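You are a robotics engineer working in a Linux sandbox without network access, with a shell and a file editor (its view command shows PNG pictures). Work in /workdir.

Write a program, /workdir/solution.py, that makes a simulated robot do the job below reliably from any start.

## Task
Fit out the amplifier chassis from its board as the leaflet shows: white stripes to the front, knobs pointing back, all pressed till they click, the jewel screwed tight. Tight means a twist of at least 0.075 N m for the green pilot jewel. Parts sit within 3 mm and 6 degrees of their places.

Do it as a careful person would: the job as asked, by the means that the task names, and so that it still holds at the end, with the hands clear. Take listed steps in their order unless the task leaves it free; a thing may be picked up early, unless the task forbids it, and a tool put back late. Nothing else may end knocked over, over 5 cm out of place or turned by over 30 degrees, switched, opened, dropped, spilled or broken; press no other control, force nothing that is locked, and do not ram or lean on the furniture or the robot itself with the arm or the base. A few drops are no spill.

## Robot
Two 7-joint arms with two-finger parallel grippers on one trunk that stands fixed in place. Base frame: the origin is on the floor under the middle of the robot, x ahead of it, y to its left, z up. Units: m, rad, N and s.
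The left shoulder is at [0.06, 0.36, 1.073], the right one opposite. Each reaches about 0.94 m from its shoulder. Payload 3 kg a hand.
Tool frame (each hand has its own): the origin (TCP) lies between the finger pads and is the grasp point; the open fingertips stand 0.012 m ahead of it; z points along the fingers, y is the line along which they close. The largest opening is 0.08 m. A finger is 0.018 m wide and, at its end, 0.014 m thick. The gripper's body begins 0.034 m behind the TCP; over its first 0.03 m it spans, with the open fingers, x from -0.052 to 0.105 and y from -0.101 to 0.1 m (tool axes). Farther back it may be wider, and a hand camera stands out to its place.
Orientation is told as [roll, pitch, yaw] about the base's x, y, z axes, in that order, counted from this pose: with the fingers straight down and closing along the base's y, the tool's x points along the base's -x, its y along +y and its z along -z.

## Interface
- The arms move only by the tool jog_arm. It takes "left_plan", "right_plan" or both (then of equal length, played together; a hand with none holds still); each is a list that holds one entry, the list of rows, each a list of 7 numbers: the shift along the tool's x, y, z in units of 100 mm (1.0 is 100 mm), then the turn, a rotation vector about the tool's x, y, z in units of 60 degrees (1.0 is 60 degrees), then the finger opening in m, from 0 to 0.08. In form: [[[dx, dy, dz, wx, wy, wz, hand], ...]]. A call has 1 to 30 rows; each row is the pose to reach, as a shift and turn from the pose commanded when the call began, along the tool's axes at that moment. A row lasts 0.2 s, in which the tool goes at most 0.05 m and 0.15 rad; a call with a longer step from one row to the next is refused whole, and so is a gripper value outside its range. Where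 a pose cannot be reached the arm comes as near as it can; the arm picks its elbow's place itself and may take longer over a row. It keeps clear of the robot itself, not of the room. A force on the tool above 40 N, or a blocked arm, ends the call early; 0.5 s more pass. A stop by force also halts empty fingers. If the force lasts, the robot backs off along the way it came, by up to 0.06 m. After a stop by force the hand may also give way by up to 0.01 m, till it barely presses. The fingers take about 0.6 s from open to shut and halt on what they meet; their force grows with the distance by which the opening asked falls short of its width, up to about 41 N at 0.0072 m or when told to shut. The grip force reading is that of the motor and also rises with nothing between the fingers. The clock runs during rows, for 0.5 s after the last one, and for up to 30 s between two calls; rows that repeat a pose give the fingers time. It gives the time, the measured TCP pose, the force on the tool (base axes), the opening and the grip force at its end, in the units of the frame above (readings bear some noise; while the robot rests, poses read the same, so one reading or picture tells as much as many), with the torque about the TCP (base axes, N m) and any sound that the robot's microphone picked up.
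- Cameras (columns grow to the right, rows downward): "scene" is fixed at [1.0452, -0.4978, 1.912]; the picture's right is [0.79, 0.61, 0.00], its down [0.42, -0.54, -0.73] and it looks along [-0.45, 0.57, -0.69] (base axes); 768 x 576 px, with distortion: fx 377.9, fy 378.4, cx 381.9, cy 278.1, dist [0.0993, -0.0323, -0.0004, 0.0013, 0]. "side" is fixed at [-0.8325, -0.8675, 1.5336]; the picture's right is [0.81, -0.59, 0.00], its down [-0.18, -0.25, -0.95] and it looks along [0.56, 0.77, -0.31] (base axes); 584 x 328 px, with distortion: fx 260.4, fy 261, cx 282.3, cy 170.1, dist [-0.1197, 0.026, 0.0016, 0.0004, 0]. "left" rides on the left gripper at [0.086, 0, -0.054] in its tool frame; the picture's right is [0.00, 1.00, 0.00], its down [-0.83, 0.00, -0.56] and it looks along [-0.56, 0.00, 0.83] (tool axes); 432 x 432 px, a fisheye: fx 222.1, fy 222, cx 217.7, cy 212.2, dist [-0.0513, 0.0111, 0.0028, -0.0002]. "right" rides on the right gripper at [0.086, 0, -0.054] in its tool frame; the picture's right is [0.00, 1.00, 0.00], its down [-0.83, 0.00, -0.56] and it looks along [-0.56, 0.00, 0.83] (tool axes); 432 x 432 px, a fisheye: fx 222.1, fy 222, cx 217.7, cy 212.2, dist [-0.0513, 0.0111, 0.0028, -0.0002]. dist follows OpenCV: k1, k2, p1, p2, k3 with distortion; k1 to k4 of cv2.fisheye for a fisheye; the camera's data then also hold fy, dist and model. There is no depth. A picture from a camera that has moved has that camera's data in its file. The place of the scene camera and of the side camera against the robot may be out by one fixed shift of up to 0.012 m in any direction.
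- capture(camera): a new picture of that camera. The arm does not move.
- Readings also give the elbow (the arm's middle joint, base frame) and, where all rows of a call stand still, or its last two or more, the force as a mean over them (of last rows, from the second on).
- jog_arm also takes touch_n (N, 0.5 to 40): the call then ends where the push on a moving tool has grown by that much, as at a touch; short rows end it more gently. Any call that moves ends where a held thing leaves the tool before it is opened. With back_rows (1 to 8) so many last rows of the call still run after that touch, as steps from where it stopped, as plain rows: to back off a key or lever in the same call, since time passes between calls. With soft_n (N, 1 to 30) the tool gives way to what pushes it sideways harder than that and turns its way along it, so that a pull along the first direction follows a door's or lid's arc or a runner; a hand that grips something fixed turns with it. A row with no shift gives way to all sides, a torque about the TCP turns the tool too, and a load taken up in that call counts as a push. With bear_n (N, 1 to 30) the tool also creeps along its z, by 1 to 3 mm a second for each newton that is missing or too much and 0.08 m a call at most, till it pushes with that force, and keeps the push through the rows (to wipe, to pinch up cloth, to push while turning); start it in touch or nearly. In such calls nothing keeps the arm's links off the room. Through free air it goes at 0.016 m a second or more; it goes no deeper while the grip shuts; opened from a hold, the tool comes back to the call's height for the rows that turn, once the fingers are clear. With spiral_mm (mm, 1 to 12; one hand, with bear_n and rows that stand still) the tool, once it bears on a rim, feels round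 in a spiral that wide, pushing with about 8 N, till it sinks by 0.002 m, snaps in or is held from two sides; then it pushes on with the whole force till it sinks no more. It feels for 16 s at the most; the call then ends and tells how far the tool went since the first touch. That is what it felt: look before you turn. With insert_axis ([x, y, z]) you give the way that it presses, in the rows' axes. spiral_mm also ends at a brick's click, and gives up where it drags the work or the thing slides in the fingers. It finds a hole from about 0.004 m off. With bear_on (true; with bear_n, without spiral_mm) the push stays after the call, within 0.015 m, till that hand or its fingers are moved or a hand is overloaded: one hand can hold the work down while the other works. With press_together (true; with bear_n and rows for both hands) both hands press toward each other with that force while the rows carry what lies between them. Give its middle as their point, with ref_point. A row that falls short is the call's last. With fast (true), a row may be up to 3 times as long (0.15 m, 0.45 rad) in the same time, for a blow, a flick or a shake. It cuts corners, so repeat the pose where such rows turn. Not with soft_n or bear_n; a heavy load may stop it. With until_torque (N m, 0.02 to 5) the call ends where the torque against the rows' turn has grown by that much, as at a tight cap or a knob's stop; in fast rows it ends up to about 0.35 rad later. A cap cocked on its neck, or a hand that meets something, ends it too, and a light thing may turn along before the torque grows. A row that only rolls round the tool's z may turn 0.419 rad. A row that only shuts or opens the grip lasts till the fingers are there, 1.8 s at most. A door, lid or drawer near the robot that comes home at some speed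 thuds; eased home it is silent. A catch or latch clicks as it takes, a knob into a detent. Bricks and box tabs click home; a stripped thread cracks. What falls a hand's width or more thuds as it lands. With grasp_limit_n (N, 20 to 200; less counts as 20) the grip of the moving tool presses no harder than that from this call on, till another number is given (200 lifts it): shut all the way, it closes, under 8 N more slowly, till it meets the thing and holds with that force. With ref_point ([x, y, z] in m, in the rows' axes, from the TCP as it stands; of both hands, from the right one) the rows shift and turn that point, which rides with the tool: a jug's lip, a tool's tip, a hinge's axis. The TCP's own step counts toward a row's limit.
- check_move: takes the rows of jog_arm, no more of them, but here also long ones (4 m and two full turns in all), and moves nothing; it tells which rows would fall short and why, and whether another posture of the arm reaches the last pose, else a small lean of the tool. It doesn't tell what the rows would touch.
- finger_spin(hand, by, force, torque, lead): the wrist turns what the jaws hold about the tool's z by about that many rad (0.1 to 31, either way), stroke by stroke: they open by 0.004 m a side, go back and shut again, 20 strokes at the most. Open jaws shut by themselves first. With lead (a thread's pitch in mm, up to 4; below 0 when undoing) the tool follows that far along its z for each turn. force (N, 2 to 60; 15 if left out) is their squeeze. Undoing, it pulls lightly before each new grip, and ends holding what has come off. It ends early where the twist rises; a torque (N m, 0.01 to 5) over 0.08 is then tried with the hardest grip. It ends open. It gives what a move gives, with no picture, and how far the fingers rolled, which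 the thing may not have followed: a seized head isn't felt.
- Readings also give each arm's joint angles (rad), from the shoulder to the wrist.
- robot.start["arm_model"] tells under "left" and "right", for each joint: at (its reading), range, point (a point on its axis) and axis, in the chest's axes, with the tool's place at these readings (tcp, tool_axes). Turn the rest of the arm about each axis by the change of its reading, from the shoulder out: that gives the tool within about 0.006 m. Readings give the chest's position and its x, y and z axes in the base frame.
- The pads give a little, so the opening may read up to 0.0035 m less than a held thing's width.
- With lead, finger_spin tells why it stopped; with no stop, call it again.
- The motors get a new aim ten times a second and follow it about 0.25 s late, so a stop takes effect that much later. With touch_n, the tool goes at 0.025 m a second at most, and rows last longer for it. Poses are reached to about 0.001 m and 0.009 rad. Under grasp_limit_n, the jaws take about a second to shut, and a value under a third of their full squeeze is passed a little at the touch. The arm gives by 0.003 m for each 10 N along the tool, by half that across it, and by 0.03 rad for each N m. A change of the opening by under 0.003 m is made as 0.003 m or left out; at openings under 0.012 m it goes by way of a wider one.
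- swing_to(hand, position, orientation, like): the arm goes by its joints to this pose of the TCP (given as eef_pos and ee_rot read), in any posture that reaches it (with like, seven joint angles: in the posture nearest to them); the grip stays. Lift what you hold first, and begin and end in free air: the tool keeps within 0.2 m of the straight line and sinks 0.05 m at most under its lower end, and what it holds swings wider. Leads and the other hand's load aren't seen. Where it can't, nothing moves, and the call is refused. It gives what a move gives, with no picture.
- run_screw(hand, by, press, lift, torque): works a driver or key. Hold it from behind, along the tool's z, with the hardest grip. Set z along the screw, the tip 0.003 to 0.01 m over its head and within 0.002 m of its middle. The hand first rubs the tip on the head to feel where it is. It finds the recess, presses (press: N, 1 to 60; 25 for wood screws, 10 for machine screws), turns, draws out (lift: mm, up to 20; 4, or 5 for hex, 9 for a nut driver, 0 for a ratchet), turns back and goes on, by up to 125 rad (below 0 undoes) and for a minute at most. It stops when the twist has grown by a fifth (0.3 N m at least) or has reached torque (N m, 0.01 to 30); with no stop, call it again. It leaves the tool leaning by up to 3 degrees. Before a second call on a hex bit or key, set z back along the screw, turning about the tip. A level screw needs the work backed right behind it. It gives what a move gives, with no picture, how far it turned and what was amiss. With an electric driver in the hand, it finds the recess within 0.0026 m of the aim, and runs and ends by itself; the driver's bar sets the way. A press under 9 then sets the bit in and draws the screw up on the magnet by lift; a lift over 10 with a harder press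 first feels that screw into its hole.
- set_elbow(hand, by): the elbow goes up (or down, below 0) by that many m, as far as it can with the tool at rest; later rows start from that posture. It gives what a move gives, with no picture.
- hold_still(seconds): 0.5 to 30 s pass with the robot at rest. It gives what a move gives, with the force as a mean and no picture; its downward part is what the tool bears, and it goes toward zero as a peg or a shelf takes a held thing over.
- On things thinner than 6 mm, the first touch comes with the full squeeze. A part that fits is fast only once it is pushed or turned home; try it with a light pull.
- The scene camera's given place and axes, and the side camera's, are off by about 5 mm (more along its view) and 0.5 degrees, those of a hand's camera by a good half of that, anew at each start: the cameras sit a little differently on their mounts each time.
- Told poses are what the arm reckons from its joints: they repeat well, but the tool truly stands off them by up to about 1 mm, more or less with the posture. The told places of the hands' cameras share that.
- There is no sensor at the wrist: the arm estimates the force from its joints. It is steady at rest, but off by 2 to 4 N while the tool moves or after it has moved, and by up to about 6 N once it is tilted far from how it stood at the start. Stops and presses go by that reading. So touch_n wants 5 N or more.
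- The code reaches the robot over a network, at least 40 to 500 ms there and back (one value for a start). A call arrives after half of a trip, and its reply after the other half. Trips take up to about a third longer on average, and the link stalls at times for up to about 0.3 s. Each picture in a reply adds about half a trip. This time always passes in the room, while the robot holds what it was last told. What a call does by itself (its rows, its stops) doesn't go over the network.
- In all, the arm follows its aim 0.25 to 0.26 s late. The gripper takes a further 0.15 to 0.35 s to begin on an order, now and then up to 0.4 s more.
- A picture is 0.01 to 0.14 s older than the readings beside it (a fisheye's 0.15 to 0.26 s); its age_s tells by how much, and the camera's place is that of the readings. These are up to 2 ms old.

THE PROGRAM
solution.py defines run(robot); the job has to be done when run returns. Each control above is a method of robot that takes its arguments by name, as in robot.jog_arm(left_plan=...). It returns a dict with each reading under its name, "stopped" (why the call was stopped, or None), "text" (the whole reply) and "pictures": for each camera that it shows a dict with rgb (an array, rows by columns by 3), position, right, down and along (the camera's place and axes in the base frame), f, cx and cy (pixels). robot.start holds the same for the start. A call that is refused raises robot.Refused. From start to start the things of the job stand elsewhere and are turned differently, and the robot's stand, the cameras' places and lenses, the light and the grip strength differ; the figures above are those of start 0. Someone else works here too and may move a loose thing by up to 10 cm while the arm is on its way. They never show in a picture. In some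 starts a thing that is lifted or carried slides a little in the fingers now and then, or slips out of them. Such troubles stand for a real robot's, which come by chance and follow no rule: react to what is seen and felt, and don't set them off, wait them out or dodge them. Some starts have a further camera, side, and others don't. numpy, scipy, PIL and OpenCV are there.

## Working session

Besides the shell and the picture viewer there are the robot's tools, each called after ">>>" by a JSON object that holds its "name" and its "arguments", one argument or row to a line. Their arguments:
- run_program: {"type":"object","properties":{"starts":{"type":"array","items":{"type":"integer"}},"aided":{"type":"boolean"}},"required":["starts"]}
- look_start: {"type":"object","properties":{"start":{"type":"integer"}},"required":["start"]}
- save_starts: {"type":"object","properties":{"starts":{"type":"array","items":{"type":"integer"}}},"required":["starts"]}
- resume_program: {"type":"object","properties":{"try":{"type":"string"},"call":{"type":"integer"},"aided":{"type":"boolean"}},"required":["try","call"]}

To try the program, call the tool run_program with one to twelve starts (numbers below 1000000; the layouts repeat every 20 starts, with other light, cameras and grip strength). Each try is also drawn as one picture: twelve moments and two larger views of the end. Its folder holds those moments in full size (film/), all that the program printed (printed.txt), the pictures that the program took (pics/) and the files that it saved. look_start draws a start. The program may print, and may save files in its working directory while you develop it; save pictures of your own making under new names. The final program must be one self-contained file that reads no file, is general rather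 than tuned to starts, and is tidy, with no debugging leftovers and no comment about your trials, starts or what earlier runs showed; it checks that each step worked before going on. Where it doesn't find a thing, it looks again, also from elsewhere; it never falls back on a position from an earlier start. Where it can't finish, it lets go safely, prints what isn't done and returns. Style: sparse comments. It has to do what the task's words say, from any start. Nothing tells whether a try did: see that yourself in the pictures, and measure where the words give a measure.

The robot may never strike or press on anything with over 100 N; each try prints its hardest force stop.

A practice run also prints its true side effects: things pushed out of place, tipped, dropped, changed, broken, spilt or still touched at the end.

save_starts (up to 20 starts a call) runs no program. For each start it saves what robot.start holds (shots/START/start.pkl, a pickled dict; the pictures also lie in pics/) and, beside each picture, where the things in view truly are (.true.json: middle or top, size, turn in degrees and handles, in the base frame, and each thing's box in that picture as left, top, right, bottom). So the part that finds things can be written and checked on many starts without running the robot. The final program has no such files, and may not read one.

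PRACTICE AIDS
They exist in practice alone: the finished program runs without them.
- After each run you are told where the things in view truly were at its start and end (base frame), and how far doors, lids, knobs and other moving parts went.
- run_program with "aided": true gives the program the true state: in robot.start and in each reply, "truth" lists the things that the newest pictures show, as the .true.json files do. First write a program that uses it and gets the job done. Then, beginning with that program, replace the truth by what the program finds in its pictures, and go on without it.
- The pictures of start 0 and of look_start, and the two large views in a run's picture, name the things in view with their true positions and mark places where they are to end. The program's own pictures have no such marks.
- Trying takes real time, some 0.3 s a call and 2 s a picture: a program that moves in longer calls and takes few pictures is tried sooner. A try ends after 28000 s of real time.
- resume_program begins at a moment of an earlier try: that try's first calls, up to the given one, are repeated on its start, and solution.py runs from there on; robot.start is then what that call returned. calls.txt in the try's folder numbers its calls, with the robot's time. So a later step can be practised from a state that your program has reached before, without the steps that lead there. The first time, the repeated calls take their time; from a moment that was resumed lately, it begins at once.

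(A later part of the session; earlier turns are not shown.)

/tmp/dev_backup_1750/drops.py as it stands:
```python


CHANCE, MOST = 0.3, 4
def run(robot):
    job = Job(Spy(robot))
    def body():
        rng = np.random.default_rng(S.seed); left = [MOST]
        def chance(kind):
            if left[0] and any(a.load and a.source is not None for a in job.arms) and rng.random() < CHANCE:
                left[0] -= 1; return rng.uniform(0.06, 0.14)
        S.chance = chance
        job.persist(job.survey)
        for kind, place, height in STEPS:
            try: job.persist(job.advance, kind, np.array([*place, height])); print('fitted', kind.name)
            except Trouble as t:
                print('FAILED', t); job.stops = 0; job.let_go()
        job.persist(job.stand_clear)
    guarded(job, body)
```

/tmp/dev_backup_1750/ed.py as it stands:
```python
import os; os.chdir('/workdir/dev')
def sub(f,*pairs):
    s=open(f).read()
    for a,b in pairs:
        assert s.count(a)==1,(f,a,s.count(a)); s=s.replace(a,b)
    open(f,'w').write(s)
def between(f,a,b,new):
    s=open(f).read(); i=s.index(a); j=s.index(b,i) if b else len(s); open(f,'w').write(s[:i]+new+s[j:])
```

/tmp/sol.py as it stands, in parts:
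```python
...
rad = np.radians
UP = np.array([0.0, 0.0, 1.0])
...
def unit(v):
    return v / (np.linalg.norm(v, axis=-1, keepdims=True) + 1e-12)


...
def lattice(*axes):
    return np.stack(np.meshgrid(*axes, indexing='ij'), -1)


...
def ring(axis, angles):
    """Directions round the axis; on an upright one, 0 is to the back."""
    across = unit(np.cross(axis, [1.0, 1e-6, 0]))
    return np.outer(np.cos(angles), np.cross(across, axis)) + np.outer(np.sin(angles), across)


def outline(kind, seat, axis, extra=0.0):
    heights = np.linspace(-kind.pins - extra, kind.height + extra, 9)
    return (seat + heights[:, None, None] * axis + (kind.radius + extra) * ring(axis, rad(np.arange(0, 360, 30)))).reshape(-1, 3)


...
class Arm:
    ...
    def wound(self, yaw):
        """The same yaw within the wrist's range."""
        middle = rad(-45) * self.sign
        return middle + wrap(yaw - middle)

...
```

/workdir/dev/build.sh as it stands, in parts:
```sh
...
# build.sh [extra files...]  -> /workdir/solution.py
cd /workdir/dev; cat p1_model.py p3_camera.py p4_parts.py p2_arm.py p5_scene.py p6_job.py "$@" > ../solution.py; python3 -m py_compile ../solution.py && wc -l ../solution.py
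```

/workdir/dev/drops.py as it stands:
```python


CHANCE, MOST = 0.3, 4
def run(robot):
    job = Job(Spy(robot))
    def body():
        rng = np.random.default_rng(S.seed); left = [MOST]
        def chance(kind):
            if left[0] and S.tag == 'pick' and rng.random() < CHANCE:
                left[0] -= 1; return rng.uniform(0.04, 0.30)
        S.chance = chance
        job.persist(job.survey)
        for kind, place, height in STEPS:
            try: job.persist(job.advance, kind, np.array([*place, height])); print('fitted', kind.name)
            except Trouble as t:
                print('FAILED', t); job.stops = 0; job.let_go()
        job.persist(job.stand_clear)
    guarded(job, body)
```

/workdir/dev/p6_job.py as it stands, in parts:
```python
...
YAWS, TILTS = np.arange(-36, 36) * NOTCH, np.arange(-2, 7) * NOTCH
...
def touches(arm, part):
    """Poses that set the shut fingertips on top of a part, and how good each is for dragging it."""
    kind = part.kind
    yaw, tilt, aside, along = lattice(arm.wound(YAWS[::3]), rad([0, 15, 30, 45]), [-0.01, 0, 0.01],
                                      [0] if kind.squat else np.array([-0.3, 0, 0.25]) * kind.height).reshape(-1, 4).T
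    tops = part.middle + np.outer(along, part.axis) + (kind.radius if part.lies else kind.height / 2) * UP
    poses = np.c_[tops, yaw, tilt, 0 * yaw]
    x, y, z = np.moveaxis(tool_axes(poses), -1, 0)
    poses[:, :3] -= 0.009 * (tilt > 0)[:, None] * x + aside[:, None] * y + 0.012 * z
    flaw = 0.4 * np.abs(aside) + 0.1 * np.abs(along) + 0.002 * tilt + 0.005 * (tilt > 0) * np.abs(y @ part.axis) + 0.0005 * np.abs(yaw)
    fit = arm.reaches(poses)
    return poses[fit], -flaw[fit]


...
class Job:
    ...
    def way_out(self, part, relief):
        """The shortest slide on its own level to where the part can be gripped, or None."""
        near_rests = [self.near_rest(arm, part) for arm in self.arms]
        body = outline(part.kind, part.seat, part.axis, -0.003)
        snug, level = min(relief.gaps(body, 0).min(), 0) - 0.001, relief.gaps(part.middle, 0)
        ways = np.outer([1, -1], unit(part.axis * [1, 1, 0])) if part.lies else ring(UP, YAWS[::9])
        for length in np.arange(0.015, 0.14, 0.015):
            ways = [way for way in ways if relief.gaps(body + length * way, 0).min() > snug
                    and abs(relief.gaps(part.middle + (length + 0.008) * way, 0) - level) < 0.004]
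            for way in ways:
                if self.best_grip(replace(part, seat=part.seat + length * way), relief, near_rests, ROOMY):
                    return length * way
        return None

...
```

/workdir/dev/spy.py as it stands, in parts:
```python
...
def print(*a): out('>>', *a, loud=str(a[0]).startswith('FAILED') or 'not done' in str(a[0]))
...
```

```bash
cd /workdir/dev; python3 - <<'E'
from ed import *
sub('p6_job.py', ("lattice(arm.wound(YAWS[::3]), rad([0, 15, 30, 45]), [-0.01, 0, 0.01],", "lattice(rad(np.arange(-120, 121, 10)), rad([0, 15, 25, 35, 45]), [-0.01, 0, 0.01],"),
 ("body = outline(part.kind, part.seat, part.axis, -0.003)", "body = outline(part.kind, part.seat, part.axis, -0.004)"),
 ("        ways = np.outer([1, -1], unit(part.axis * [1, 1, 0])) if part.lies else ring(UP, YAWS[::9])\n",
  "        bearings = np.arctan2(*part.axis[1::-1]) + np.add.outer(rad([0, 8, -8, 16, -16]), [0, np.pi]).ravel()\n"
  "        ways = ring(UP, bearings if part.lies else YAWS[::9])\n"))
E
python3 -c "
import sys; sys.path.insert(0,'/workdir/dev')
from h import *
print(ring(UP,rad([0,90])))"; time python3 /tmp/d3.py
```

```text
[[ 1.  0.  0.]
 [-0.  1.  0.]]
20/044 power valve mid [745. 248. 909.] [-1.  0.  0.] -> drag left [723. 248. 957.] [20.  0.  0.]
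21/041 power valve mid [728. 255. 910.] [-1.   0.2  0.1] -> drag left [706. 259. 959.] [0. 0. 0.]
22/041 power valve mid [741. 255. 911.] [-1.  -0.2  0. ] -> NONE way None
23/041 power valve mid [727. 262. 910.] [-1.   0.2  0. ] -> drag left [705. 266. 959.] [0. 0. 0.]
24/085 rectifier mid [704. 262. 910.] [-0.9 -0.4  0. ] -> drag left [704. 262. 958.] [20.  0.  0.]
25/115 filter can mid [730. 256. 940.] [-0.3 -0.7  0.6] -> lift left [719. 284. 980.] [ 85. -30. -18.]
25/152 shield mid [ 780. -241.  908.] [0.8 0.6 0.1] -> lift right [ 793. -238.  962.] [34.  0.  5.]
26/041 power valve mid [721. 258. 910.] [-1. -0. -0.] -> drag left [699. 258. 958.] [0. 0. 0.]
27/041 power valve mid [731. 255. 907.] [-1. -0. -0.] -> drag left [709. 255. 955.] [0. 0. 0.]
28/041 rectifier mid [692. 283. 912.] [-1. -0. -0.] -> lift left [692. 292. 967.] [ 0.  0. -9.]
28/061 filter can mid [739. 258. 941.] [-0.1 -0.8  0.6] -> lift left [718. 270. 995.] [-82.  20.  19.]
28/128 shield mid [ 784. -258.  908.] [ 0.7 -0.7 -0. ] -> lift right [ 796. -276.  967.] [-42.   0.   6.]
29/041 power valve mid [739. 255. 912.] [-1. -0.  0.] -> drag left [717. 255. 960.] [20.  0.  0.]
30/038 power valve mid [692. 275. 910.] [-0.9  0.3 -0. ] -> lift left [663. 288. 965.] [-19.  10.  -3.]
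30/065 filter can mid [690. 309. 911.] [-1.  -0.3 -0. ] -> lift left [690. 314. 964.] [17.  0. -5.]
30/115 shield mid [ 722. -162.  909.] [ 0.7  0.7 -0. ] -> drag right [ 722. -162.  955.] [20.  0.  0.]
31/049 power valve mid [733. 259. 909.] [-1. -0. -0.] -> drag left [711. 259. 957.] [10.  0.  0.]
real	0m37.880s
user	1m6.085s
sys	0m2.987s
```

```bash
cd /workdir/dev; ls; wc -l p*.py spy.py drops.py; cat build.sh; ls /workdir /workdir/runs | head -80
```

```text
aided_job.py
aided_job_v1.py
base.py
build.sh
drops.py
ed.py
geo.py
h.py
lg
mkexp.sh
mock.py
mont.py
old
p1_model.py
p2_arm.py
p3_camera.py
p4_parts.py
p5_scene.py
p6_job.py
spy.py
t.py
upto.py
  269 p1_model.py
  129 p2_arm.py
  199 p3_camera.py
  230 p4_parts.py
  209 p5_scene.py
  654 p6_job.py
  111 spy.py
   18 drops.py
 1819 total
#!/bin/bash
# build.sh [extra files...]  -> /workdir/solution.py
cd /workdir/dev; cat p1_model.py p3_camera.py p4_parts.py p2_arm.py p5_scene.py p6_job.py "$@" > ../solution.py; python3 -m py_compile ../solution.py && wc -l ../solution.py
/workdir:
__pycache__
dev
pics
runs
shots
solution.py
start0
tab.py

/workdir/runs:
002_start0
003_start0
004_start0
005_start0
006_start0
007_start0
008_start0
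009_start0
010_start0
011_start0
012_start1
012_start2
012_start3
012_start4
013_start10
013_start11
013_start12
013_start13
013_start14
013_start15
013_start16
013_start5
013_start6
013_start7
013_start8
013_start9
014_start12
015_start12
016_start12
017_start12
018_start12
018_start7
019_start12
020_start12
021_start12
022_start12
023_start12
024_start12
025_start12
026_start12
027_start20
027_start21
027_start22
027_start23
027_start24
027_start25
027_start26
027_start27
027_start28
027_start29
027_start30
027_start31
028_start32
029_start32
030_start32
031_start32
032_start12
033_start21
034_start21
```

```bash
cd /workdir/dev; cat p6_job.py
```

```text
# ---------------------------------------------------------------- choosing grips

NOTCH = rad(5)
YAWS, TILTS = np.arange(-36, 36) * NOTCH, np.arange(-2, 7) * NOTCH
SUMS = (np.arange(72)[:, None] + np.arange(72)) % 72
EASY, ROOMY = 0.005, 0.003
LEGIBLE, CLEAR = 0.06, 0.2        # weights of a mark's readings


@dataclass
class Leg:
    """One carry of an upright part, to a rest or, where that is None, to its place."""
    arm: Arm
    tilt: float
    take: float
    put: float
    turn: float
    rest: np.ndarray = None


def ease(arms, relief, kind, seat, skew=0.0):
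    """How well a hand fits round an upright part at that seat, by arm, tilt and yaw; 0 where it does not."""
    poses = lattice(*(seat + kind.grip * UP)[:, None], TILTS, YAWS + skew, [0.0])[0, 0, 0, :, :, 0][..., [0, 1, 2, 4, 3, 5]]
    reached = np.array([arm.reaches(poses) for arm in arms])
    wanted, room = reached.any(0) & (np.abs(YAWS) < rad(121)), np.zeros(poses.shape[:2])
    room[wanted] = relief.room(poses[wanted], kind.opening)
    return reached * (room > 0) * (room + 0.004 - 0.0008 * np.abs(YAWS) - 0.003 * np.abs(TILTS)[:, None])


def grips(here, there):
    """Ease of a carry by arm, tilt, the notches that it turns the part, and the yaw of the grip."""
    return np.minimum(here[:, :, None], there[:, :, SUMS])


def next_leg(arms, scene, part, goal, turn, direct):
    """The first of up to three carries that bring the part, now at that turn, to its place the right way round."""
    kind, relief = part.kind, scene.relief(part)
    notches = round((turn - scene.chassis.yaw) / NOTCH) % 72
    skew = wrap(turn - notches * NOTCH)
    start, end = ease(arms, relief, kind, part.seat, skew), ease(arms, relief, kind, goal, scene.chassis.yaw)
    if kind is JEWEL:
        end[:, TILTS != 0] = 0
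    arrived = (np.arange(72) == 0) | (not kind.keyed)

    def onward(here, there, worth):
        return np.minimum(grips(here, there).max((0, 1, 3)), worth[SUMS]).max(1)

    def best(options):
        worth, rest, there, later = max(((onward(start, there, later)[notches], rest, there, later)
                                         for rest, there, later in options), key=lambda option: option[0])
        table = (grips(start, there) + 0.01 * (start[:, :, None] + there[:, :, SUMS])) * (later[SUMS[notches]] > worth - 1e-6)[:, None]
        side, tilt, swing, yaw = np.unravel_index(table.argmax(), table.shape)
        return worth, Leg(arms[side], TILTS[tilt], YAWS[yaw] + skew, YAWS[SUMS[swing, yaw]] + scene.chassis.yaw,
                          SUMS[notches, swing] * NOTCH + scene.chassis.yaw, rest)

    worth, leg = best([(None, end, arrived * 1.0)]) if direct else (0, None)
    if worth < EASY and len(rests := scene.rests(part)):
        tables = [ease(arms, relief, kind, rest, scene.chassis.yaw) for rest in rests]
        after = [onward(table, end, arrived * 1.0) for table in tables]
        longer = [np.max([onward(table, *then) for then in zip(tables, after)], 0) for table in tables]
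        for later in (after, longer):
            relay = best(zip(rests, tables, later))
            if worth < EASY and relay[0] > worth + 0.001:
                worth, leg = relay
    return leg if worth > 0 else None


def fallen_grips(arm, part, near_rest):
    """Poses that close the hand across a part that lies or leans, and how good a hold each is for righting it."""
    kind, across = part.kind, ring(part.axis, YAWS)
    across = across[np.abs(across[:, 2]) < 0.4]
    heights = [kind.height / 2] if kind.squat else np.arange(kind.grip, 0.003, -0.004)
    k, tilt, height, back = lattice(np.arange(len(across)), rad(np.arange(-40, 31, 10)), heights,
                                    np.arange(0, 0.0105 if kind.radius > 0.012 else 0.0065, 0.003)).reshape(-1, 4).T
    x, y, z = across[k.astype(int)].T
    poses = backed(np.c_[part.seat + np.outer(height, part.axis), arm.wound(np.arctan2(-x, y)), tilt, np.arcsin(z)], back[:, None])
    upright = np.arctan2(*-(part.axis @ tool_axes(poses))[:, ::2].T)
    if kind.squat:
        fit, flaw = near_rest, 0.01 * np.abs(upright - upright.clip(rad(-45), rad(20)))
    else:
        askew = np.abs(np.abs(upright) - np.pi / 2)
        high = near_rest & (height > 0.027 + 0.012 * askew)
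        low = (height < kind.grip - 0.024 - 0.012 * askew) & (upright > 0) & (not near_rest)
        from_top = near_rest & (height == kind.grip) & (np.abs(upright - rad(10)) < rad(21))
        fit = from_top | ((high | low) & (askew < rad(25)))
        flaw = np.where(from_top, 0, 0.003 + 0.006 * askew + 0.08 * np.abs(height - kind.height / 2))
    fit = fit & arm.reaches(poses)
    return poses[fit], (0.04 - flaw - 0.5 * back - 0.005 * np.abs(z) - 0.0005 * np.abs(poses[:, 3]))[fit]


def touches(arm, part):
    """Poses that set the shut fingertips on top of a part, and how good each is for dragging it."""
    kind = part.kind
    yaw, tilt, aside, along = lattice(rad(np.arange(-120, 121, 10)), rad([0, 15, 25, 35, 45]), [-0.01, 0, 0.01],
                                      [0] if kind.squat else np.array([-0.3, 0, 0.25]) * kind.height).reshape(-1, 4).T
    tops = part.middle + np.outer(along, part.axis) + (kind.radius if part.lies else kind.height / 2) * UP
    poses = np.c_[tops, yaw, tilt, 0 * yaw]
    x, y, z = np.moveaxis(tool_axes(poses), -1, 0)
    poses[:, :3] -= 0.009 * (tilt > 0)[:, None] * x + aside[:, None] * y + 0.012 * z
    flaw = 0.4 * np.abs(aside) + 0.1 * np.abs(along) + 0.002 * tilt + 0.005 * (tilt > 0) * np.abs(y @ part.axis) + 0.0005 * np.abs(yaw)
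    fit = arm.reaches(poses)
    return poses[fit], -flaw[fit]


def second_grip(giver, heights, tilts):
    """A pose in which the other hand can grip the upright part that the giver holds; None if the hands would touch."""
    seat, axis = giver.load.at(giver.pose)
    poses = np.array([pose_at(seat + height * axis, giver.sign * np.pi / 2, tilt) for height in heights for tilt in tilts])
    gaps = KDTree(placed(giver.pose, hand(giver.width))).query(placed(poses, hand(giver.width)))[0].min(1)
    return poses[np.minimum(gaps, 0.009).argmax()] if gaps.max() > 0.005 else None


# ---------------------------------------------------------------- the job

class Job:
    def __init__(self, robot):
        self.arms = [Arm(robot, 'left'), Arm(robot, 'right')]
        self.scene = None
        self.stops = self.redone = 0

    def other(self, arm):
        return self.arms[arm is self.arms[0]]

    # ---- getting about

    def go(self, arm, goal):
        relief, origin = self.scene.relief(), arm.pose
        for _ in range(2):
            if arm.move(*relief.route(arm, shifted(goal, relief.rise(goal, PALM) * UP), arm.shape())):
                return arm.settle()
            if arm.reply['stopped'] and 'out of reach' not in arm.reply['text']:
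                self.stops += 1
                break
        self.scene.balks.append(goal)
        arm.move(*relief.route(arm, origin, arm.shape()), step=0.015)
        raise (Setback if self.stops < 4 else Trouble)(f'the {arm.side} arm was stopped on its way')

    def park(self, arm):
        rest = pose_at((0.55, 0.3 * arm.sign, self.scene.chassis.origin[2] + 0.18))
        if np.linalg.norm(arm.pose - rest) > 0.01:
            self.go(arm, rest)

    def stand_clear(self):
        for arm in self.arms:
            self.park(arm)
        return True

    def travel(self, arm, goal):
        self.park(self.other(arm))
        self.go(arm, goal)

    def look_round(self, point, arm=None, yaws=(60, 0, -60)):
        """Views of a point of the chassis frame from several sides."""
        point = self.scene.chassis.at(point, 0.105)
        arm = arm or min(self.arms, key=lambda a: apart(a.shoulder, point))
        arm.opening = 0.08
        offsets = np.insert(lattice(np.arange(-0.12, 0.03, 0.02), np.arange(-0.12, 0.13, 0.02), [0.0], rad([0, 10, 20]), [0.0]).reshape(-1, 5), 3, 0, 1)
        relief, views = self.scene.relief(), []
        for yaw in sorted(rad(yaws), reverse=arm.pose[3] > 0):
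            poses = pose_at(point, self.scene.chassis.yaw + yaw) + offsets
            rise = relief.rise(poses, arm.shape())
            poses[:, 2] += rise
            cost = np.linalg.norm(offsets[:, :2], axis=1) + 2 * rise + 0.06 * offsets[:, 4] + (arm.reach(poses) < 0.012)
            self.travel(arm, poses[cost.argmin()])
            views.append(arm.look())
        return views

    def face(self, part):
        return self.look_round(self.scene.chassis.local(part.seat) - [0.02, 0, 0], yaws=(45, 0, -45))

    # ---- finding things

    def find_chassis(self):
        for x in (0.62, 0.7, 0.52):
            for arm in self.arms:
                arm.move(pose_at((x, 0.2 * arm.sign, 1.18)), rest=2)
            views = [arm.look() for arm in self.arms]
            match, chassis = spot_chassis(views)
            if match > 0.5:
                self.scene = Scene(chassis)
                self.place_leaflet(views)
                return
        raise Trouble('the chassis was not found')

    def place_leaflet(self, views):
        contrast, leaflet = spot_leaflet(views, self.scene.chassis)
        if contrast > 0.35:
            self.scene.leaflet = leaflet

    def calibrate(self, views, level=None):
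        for slack in (0.02, 0.006, 0.003)[level is not None:]:
            seen = [s for view in views for s in sightings(view, self.scene.chassis, socket_marks(), slack)]
            if len(seen) < 2 * len(views):
                raise Setback('too few sockets showed')
            self.scene.chassis, misses = adjust(self.scene.chassis, seen, [arm.camera.mount for arm in self.arms], level)
        if np.median(misses) > 1:
            raise Setback('the sockets did not fit the chassis')

    def feel_deck(self, arm):
        arm.opening = 0.0
        self.travel(arm, pose_at(self.scene.chassis.at((PILOT[0], -0.01), 0.03), self.scene.chassis.yaw))
        if arm.shift(-0.032 * UP, step=0.003, rest=0, touch_n=6):
            raise Setback('the deck was not felt')
        level = arm.measured()[2] - 0.012
        arm.shift(0.03 * UP)
        return level

    def survey(self):
        self.find_chassis()
        views = [v for arm in self.arms[::-1] for v in self.look_round((0, 0.09 * arm.sign), arm)]
        self.calibrate(views)
        self.calibrate(views, self.feel_deck(self.arms[0]))
        scene = self.scene
        balance(views, scene.chassis)
        scene.marks = socket_marks() + printed_marks(views, scene.chassis)
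        self.place_leaflet(views)
        for sign in (1, -1):
            views += self.look_round((0, 0.27 * sign))
            scene.search(views[-3:], (BOARD[0][0], 0.275 * sign), (BOARD[1][0], 0.085))
        scene.cups = [np.r_[scene.chassis.local(part.seat)[:2], BOARD_LEVEL + (part.kind.cup or PEG)]
                      for part in scene.parts if part.known and not part.kind.squat]
        self.seek(lambda: not all(part.known for part in scene.parts))
        scene.bare = scene.masked(views)
        return True

    def seek(self, wanted):
        """While something is wanted, looks where parts were last seen, then all over the board, then at doubtful finds."""
        if not wanted():
            return
        scene, doubtful = self.scene, []
        self.stand_clear()
        last = [scene.chassis.local(part.seat)[:2] for part in scene.strayed()]
        grid = lattice([0.04, -0.08], [0.33, 0.11, -0.11, -0.33]).reshape(-1, 2)
        for centre in last + sorted(grid, key=lambda centre: min((apart(centre, spot) for spot in last), default=0)):
            if wanted():
                views = self.look_round(centre)
                scene.check(views)
                doubtful += scene.search(views, centre, (0.12, 0.12))
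        for _, centre in sorted(doubtful, key=lambda find: -find[0])[:4]:
            if wanted():
                scene.search(self.look_round(centre), centre, (0.02, 0.02), LIKELY)
        for part in scene.strayed():
            part.seat = None

    # ---- handling

    def take(self, arm, part, pose, lead):
        """Goes in along lead, grips the part and lifts it a little."""
        kind, start, before = part.kind, arm.pose, shifted(pose, -lead)
        part.known = False
        if not arm.move(before, step=0.005, rest=0, touch_n=9):
            before = start
        else:
            arm.move(pose, step=0.005, touch_n=7)
        load = Load.held_at(arm.pose, part, part.seat, part.axis)
        if np.linalg.norm((arm.pose - pose)[:3]) > (0.009 if part.lies else 0.003) or load.offset > 0.0095:
            self.scene.balks.append(pose)
            arm.move(before, start, step=0.015)
            raise Setback(f'the hand met something on its way to the {kind.name}')
        arm.jaws(0.0)
        arm.load, arm.source = load if arm.holds(kind) else None, None
        lifted = shifted(arm.pose, (kind.pins + 0.012) * UP)
        if not (arm.load and any(arm.move(lifted, step=0.006) for _ in range(2))):
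            arm.load = None
            arm.jaws(kind.opening)
            arm.move(before, start, step=0.015)
            raise Setback(f'the {kind.name} did not come with the hand')

    def pick(self, part, leg):
        """Takes an upright part after a close look at it; gives the yaw at which to put it."""
        arm, kind, scene = leg.arm, part.kind, self.scene
        arm.opening = kind.opening
        self.travel(arm, pose_at(part.seat + (kind.height + 0.035) * UP, leg.take, leg.tilt))
        view = arm.look()
        scene.follow(view)
        scene.check([view])
        score, seat, _ = refine(kind, scene.masked([view], part), part.seat, UP, 0.0025 * np.eye(3)[:2], colour_weight=1)
        part.known &= score > GONE and apart(seat, part.seat) < 0.0035
        if scene.strayed():
            raise Setback(f'things round the {kind.name} have moved')
        part.seat = (part.seat + seat) / 2
        scene.read_mark(part, [view])
        turn, weight = part.mark()
        self.take(arm, part, pose_at(part.seat + kind.grip * UP, leg.take, leg.tilt), -(kind.height - kind.grip + 0.02) * UP)
        arm.source = part.seat, leg.take
        return leg.put + (wrap(leg.turn - turn - leg.put + leg.take) if weight > LEGIBLE else 0)

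    def inspect(self, arm):
        """Sees how the part sits in the hand."""
        view = arm.look()
        arm.load = in_hand(view, arm.measured(), arm.load)
        return view

    def bring(self, arm, seat, yaw, headroom, lean=0.0):
        """Holds the part over a seat of the chassis frame; gives the pose that has it there."""
        self.travel(arm, arm.load.pose_for(self.scene.chassis.world(seat) + (headroom + 0.014) * UP, yaw, lean))
        self.scene.follow(self.inspect(arm))
        home = arm.load.pose_for(self.scene.chassis.world(seat), yaw, lean)
        arm.move(shifted(home, max(headroom, arm.pose[2] - home[2], self.scene.relief().rise(home, PALM)) * UP), step=0.01)
        arm.settle()
        return home

    def release(self, arm, kind):
        arm.load = None
< truncated lines 307-360 >
...      top = backed(pose_at(seat + kind.height * UP, yaw, tilt), 0.012)
        arm.move(shifted(top, (kind.travel + 0.008) * UP))
        arm.move(shifted(top, -0.035 * UP), step=0.002, rest=0, touch_n=40)
        home = arm.measured()[2] < top[2] + 0.002 + 0.009 * abs(tilt)
        arm.shift(0.03 * UP)
        if not (arm.clicked or home):
            raise Setback(f'the {kind.name} did not click home')

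    def screw_on(self, arm, seat, yaw):
        home = self.bring(arm, seat, yaw, JEWEL.travel + 0.006)
        arm.clicked = False
        arm.lower(shifted(home, -0.003 * UP))
        entered = arm.measured()[2] < home[2] + 0.001 or arm.feel_round(8, 3)
        if not entered or arm.measured()[2] > home[2] + 0.003:
            raise Setback('the jewel did not go onto its thread')
        start = (arm.measured()[:3] + self.scene.chassis.world(seat) + JEWEL.grip * UP) / 2
        arm.load = None
        arm.jaws(JEWEL.opening)

        def stroke(turns, angle, force, torque):
            # The hand's body clears the transformer only within a quarter turn from here.
            arm.move(pose_at(start - min(turns, THREAD_TURNS) * THREAD_PITCH * UP, self.scene.chassis.yaw + rad(52)))
            return arm.spin(angle, force, torque)

        for turns in np.arange(0, THREAD_TURNS + 1.5, 0.25):
            if stroke(turns, np.pi / 2, 15, 0.1) and turns >= THREAD_TURNS - 1:
                break
        tight = any([stroke(turns, 0.5, 25, 0.13) for _ in range(2)]) or stroke(turns, 0.5, 25, 0.09)
        self.release(arm, JEWEL)
        if not tight:
            raise Setback('the jewel did not come tight')

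    # ---- parts that have fallen or are hemmed in

    def near_rest(self, arm, part):
        relief = self.scene.relief(part)
        return any(ease([arm], relief, part.kind, rest).any() for rest in self.scene.rests(part))

    def best_grip(self, part, relief, near_rests, least):
        """(arm, pose) of a grip with at least that room, or None."""
        options = []
        for arm, near_rest in zip(self.arms, near_rests):
            poses, worth = fallen_grips(arm, part, near_rest)
            room = np.minimum(*(relief.room(backed(poses, by), part.kind.opening) for by in (0, 0.025)))
            options += [(worth[k] + min(room[k], 0.009), arm, poses[k]) for k in np.flatnonzero(room >= least)]
        return max(options, key=lambda option: option[0])[1:] if options else None

    def lift(self, part, least):
        """Takes the part as it lies; the first approach is for a close look."""
        kind, scene = part.kind, self.scene
        grip = self.best_grip(part, scene.relief(part), [self.near_rest(arm, part) for arm in self.arms], least)
        if not grip:
            return False
        arm, pose = grip
        arm.opening = kind.opening
        self.travel(arm, backed(pose, 0.05))
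        if part.lies and len(part.views) < 4:
            views = part.views + [arm.look()]
            score, seat, axis = locate(kind, scene.masked(views, part), part.seat, part.axis)
            part.put(seat, axis, views)
            part.known = score > GONE
        else:
            self.take(arm, part, pose, 0.035 * tool_axes(pose)[:, 2])
        return True

    def way_out(self, part, relief):
        """The shortest slide on its own level to where the part can be gripped, or None."""
        near_rests = [self.near_rest(arm, part) for arm in self.arms]
        body = outline(part.kind, part.seat, part.axis, -0.004)
        snug, level = min(relief.gaps(body, 0).min(), 0) - 0.001, relief.gaps(part.middle, 0)
        bearings = np.arctan2(*part.axis[1::-1]) + np.add.outer(rad([0, 8, -8, 16, -16]), [0, np.pi]).ravel()
        ways = ring(UP, bearings if part.lies else YAWS[::9])
        for length in np.arange(0.015, 0.14, 0.015):
            ways = [way for way in ways if relief.gaps(body + length * way, 0).min() > snug
                    and abs(relief.gaps(part.middle + (length + 0.008) * way, 0) - level) < 0.004]
            for way in ways:
                if self.best_grip(replace(part, seat=part.seat + length * way), relief, near_rests, ROOMY):
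                    return length * way
        return None

    def drag(self, part):
        """Slides the part toward more room under the shut fingertips."""
        relief = self.scene.relief(part)
        way = self.way_out(part, relief) if part.drags < 6 and (part.lies or part.kind.squat) else None
        if way is None:
            return False
        options = []
        for arm, length in product(self.arms, (0.02, min(1.25 * np.linalg.norm(way), 0.04))):
            poses, worth = touches(arm, part)
            room = np.min([relief.room(shifted(poses, by), 0.0) for by in np.outer([0, length / 2, length], unit(way))], 0)
            options += [(worth[k] + min(room[k], 0.006) + 0.2 * length, arm, poses[k], length)
                        for k in np.flatnonzero(room * arm.reaches(shifted(poses, length * unit(way))))]
        if not options:
            return False
        _, arm, pose, length = max(options, key=lambda option: option[0])
        arm.opening = 0.0
        self.travel(arm, shifted(pose, 0.02 * UP))
        part.known, part.drags = False, part.drags + 1
        arm.lower(shifted(pose, -0.006 * UP))
        if abs(arm.pose[2] - pose[2]) < 0.005:
            arm.shift(length * unit(way), step=0.004, bear_n=4)
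        else:
            self.scene.balks.append(pose)
        arm.shift(0.03 * UP)
        return True

    def make_room(self, stuck):
        """Moves the standing part aside that is most in the way of a grip, or else of a drag."""
        scene = self.scene
        standing = [part for part in scene.parts if part.known and part.upright and not part.fitted and part is not stuck]

        def hands(options, opening):
            poses = np.vstack([poses for poses, _ in options])
            return placed(poses[scene.relief(stuck, *standing).room(poses, opening) > 0], hand(opening)[::3])

        points = hands([fallen_grips(arm, stuck, self.near_rest(arm, stuck)) for arm in self.arms], stuck.kind.opening)
        if not len(points):
            points = hands([touches(arm, stuck) for arm in self.arms], 0.0)

        def clashes(part, seat):
            there = [(seat if other is part else other.seat, other.kind) for other in standing]
            return sum((within(points, at, kind.radius + 0.004) & (points[..., 2] < at[2] + kind.height + 0.004)).sum(1)
                       for at, kind in there).min()

        moves = [(clashes(part, rest), part, rest) for part in standing if len(points) and apart(part.seat, stuck.middle) < 0.16
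                 for rest in scene.rests(part)]
        for count, part, rest in sorted(moves, key=lambda move: move[0]):
            relief = scene.relief(part)
            table = grips(*(ease(self.arms, relief, part.kind, seat) for seat in (part.seat, rest)))
            table = table * (np.abs(wrap(part.mark()[0] + np.arange(72) * NOTCH)) < 1.2)[:, None] if part.kind.keyed else table
            if table.any() and count < clashes(None, None):
                side, tilt, swing, yaw = np.unravel_index(table.argmax(), table.shape)
                self.carry(part, Leg(self.arms[side], TILTS[tilt], YAWS[yaw], YAWS[SUMS[swing, yaw]],
                                     part.mark()[0] + swing * NOTCH, rest))
                return True
        return False

    def hand_over(self, giver):
        """The other hand takes the part from above or, while this hand is in the way of that, by its foot."""
        taker, part = self.other(giver), giver.load.part
        kind, aside = part.kind, np.array([0, -0.17 * giver.sign, 0.03])
        meeting = self.scene.chassis.at((-0.105, -0.05 * giver.sign), 0.135)
        self.travel(giver, giver.load.pose_for(meeting, -giver.sign * np.pi / 2 * np.sign(giver.load.tilt)))
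        self.inspect(giver)
        pose = second_grip(giver, [kind.grip], rad([15, 25])) if self.near_rest(taker, part) else None
        if pose is None:
            pose = second_grip(giver, np.arange(kind.grip - 0.027, 0.001, -0.002), [np.pi / 2])
        if pose is None:
            raise Trouble(f'the {kind.name} cannot be handed over')
        before = backed(pose, 0.06)
        taker.opening = kind.opening + 0.008
        self.go(taker, shifted(before, aside))
        if not (taker.move(before) and taker.move(pose, step=0.005, touch_n=8)):
            taker.move(before, shifted(before, aside))
            raise Setback('the hands could not meet')
        taker.settle()
        taker.jaws(0.0)
        if taker.holds(kind):
            taker.load, giver.load = Load.held_at(pose, part, *giver.load.at(giver.pose)), None
            taker.source = None
        free = taker if giver.load else giver
        free.jaws(kind.opening + 0.008)
        free.move(backed(free.pose, 0.05), backed(free.pose, 0.05) + [0, 0.15 * free.sign, 0.03, 0, 0, 0])
        if giver.load:
            raise Setback('the second hand missed the part')

    def stow(self, arm):
        """Stands the part on a rest. A squat one may be let go leaning, and tips over from there."""
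        load, scene = arm.load, self.scene
        leans = {load.tilt - np.clip(load.tilt, rad(low), rad(30)) for low in (-50, -40, -30)} if load.part.kind.squat else [0.0]
        options = list(product(scene.rests(load.part), YAWS[np.abs(YAWS) < rad(121)], leans))
        poses = np.array([load.pose_for(*option) for option in options]).reshape(-1, 6)
        room = scene.relief().room(poses, load.part.kind.opening) * arm.reaches(poses)
        if not room.any():
            raise Trouble(f'there is no room to put the {load.part.kind.name} down')
        worth = room + [0.03 - 0.001 * abs(yaw) - 0.02 * abs(lean) - 0.01 * apart(rest, arm.pose[:3]) for rest, yaw, lean in options]
        rest, yaw, lean = options[np.where(room > 0, worth, -1).argmax()]
        self.set_down(arm, rest, yaw, lean=lean)

    # ---- the order of things

    def plan(self, part, seat):
        """The part's next leg. A stripe that does not show is to the back; a knob without a pointer is upside down."""
        scene = self.scene
        if part.kind.keyed and part.mark()[1] < CLEAR:
            scene.read_mark(part, self.face(part))
        hidden = part.kind.keyed and part.mark()[1] < LEGIBLE
        if hidden and part.kind is KNOB:
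            return part.put(part.seat + KNOB.height * UP, -UP)
        return next_leg(self.arms, scene, part, scene.chassis.world(seat), np.pi if hidden else part.mark()[0], not hidden)

    def carry(self, part, leg):
        self.set_down(leg.arm, leg.rest, self.pick(part, leg), (leg.turn, min(part.mark()[1], CLEAR) / 2))

    def fit(self, part, leg, seat):
        yaw = self.pick(part, leg)
        part.seat = self.scene.chassis.world(seat)
        (self.screw_on if part.kind is JEWEL else self.press_in)(leg.arm, seat, yaw)
        part.put(self.scene.chassis.world(seat) - (part.kind is JEWEL) * THREAD_TURNS * THREAD_PITCH * UP)
        self.confirm(leg.arm, part)
        part.fitted, self.scene.balks, self.redone = True, [], 0
        return True

    def confirm(self, arm, part):
        """Sees that the part is in its place and the right way round."""
        scene = self.scene

        def shows(views):
            scene.read_mark(part, views)
            score, seat, _ = refine(part.kind, views, part.seat, UP, 0.001 * np.eye(3)[:2], rounds=4, count=60, colour_weight=1)
            return score > GONE and apart(seat, part.seat) < 0.004

        def straight(least):
            turn, weight = part.mark()
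            return not part.kind.keyed or (weight > least and abs(wrap(turn - scene.chassis.yaw)) < rad(4.5))

        if shows([arm.look()]) and straight(1.5 * CLEAR):
            return
        part.readings = []
        part.known = shows(self.face(part))
        if not part.known:
            raise Setback(f'the {part.kind.name} does not show in its place')
        if not straight(LEGIBLE):
            self.redone += 1
            if self.redone <= 2:
                raise Setback(f'the {part.kind.name} sits askew')
            print(f'the {part.kind.name} may be turned off its mark')

    def advance(self, kind, seat):
        """Moves a part of that kind one leg on; True once it is in its place."""
        scene = self.scene
        self.seek(lambda: scene.strayed() or not scene.loose(kind))
        parts, relays = scene.loose(kind), []
        parts = [part for part in parts if within(scene.chassis.local(part.middle), seat, 0.07)] or parts
        for part in parts:
            leg = part.upright and self.plan(part, seat)
            if leg and leg.rest is None:
                return self.fit(part, leg, seat)
            relays += [(part, leg)] * bool(leg)
        if relays:
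            return self.carry(*relays[0])
        stuck = [part for part in parts if not part.upright] or parts
        remedies = partial(self.lift, least=ROOMY), self.drag, partial(self.lift, least=MARGINS[0]), self.make_room
        if not any(remedy(part) for remedy in remedies for part in stuck):
            raise Trouble(f'there is no way to move the {kind.name}' if parts else f'no {kind.name} was found')
        return False

    def empty_hands(self):
        while arm := next((arm for arm in self.arms if arm.load), None):
            if arm.source is not None:
                self.put_back(arm)
            elif arm.load.part.kind.squat or abs(arm.load.tilt) < rad(45):
                self.stow(arm)
            else:
                self.hand_over(arm)

    def let_go(self):
        """Lays whatever is still held on the front of the deck."""
        for arm in self.arms:
            if arm.load:
                above = pose_at(self.scene.chassis.at((PILOT[0] + 0.012, 0.03), 0.11), -arm.sign * np.pi / 2)
                self.travel(arm, above)
                arm.lower(shifted(above, -0.1 * UP))
                self.release(arm, arm.load.part.kind)

    def persist(self, action, *arguments):
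        """Repeats the action until it gives something."""
        for _ in range(24):
            try:
                self.empty_hands()
                if action(*arguments):
                    return
            except Setback as setback:
                print(f'{setback}; trying again')
        raise Trouble('too many tries failed')

    def run(self):
        left = list(STEPS)
        try:
            self.persist(self.survey)
            while left:
                kind, place, height = left[0]
                self.persist(self.advance, kind, np.array([*place, height]))
                print(f'fitted the {left.pop(0)[0].name}')
        except Trouble as trouble:
            print(f'{trouble}; not done:', ', '.join(kind.name for kind, _, _ in left))
        if self.scene:
            with suppress(Trouble):
                self.let_go()
            with suppress(Trouble):
                self.persist(self.stand_clear)


def run(robot):
    Job(robot).run()
```

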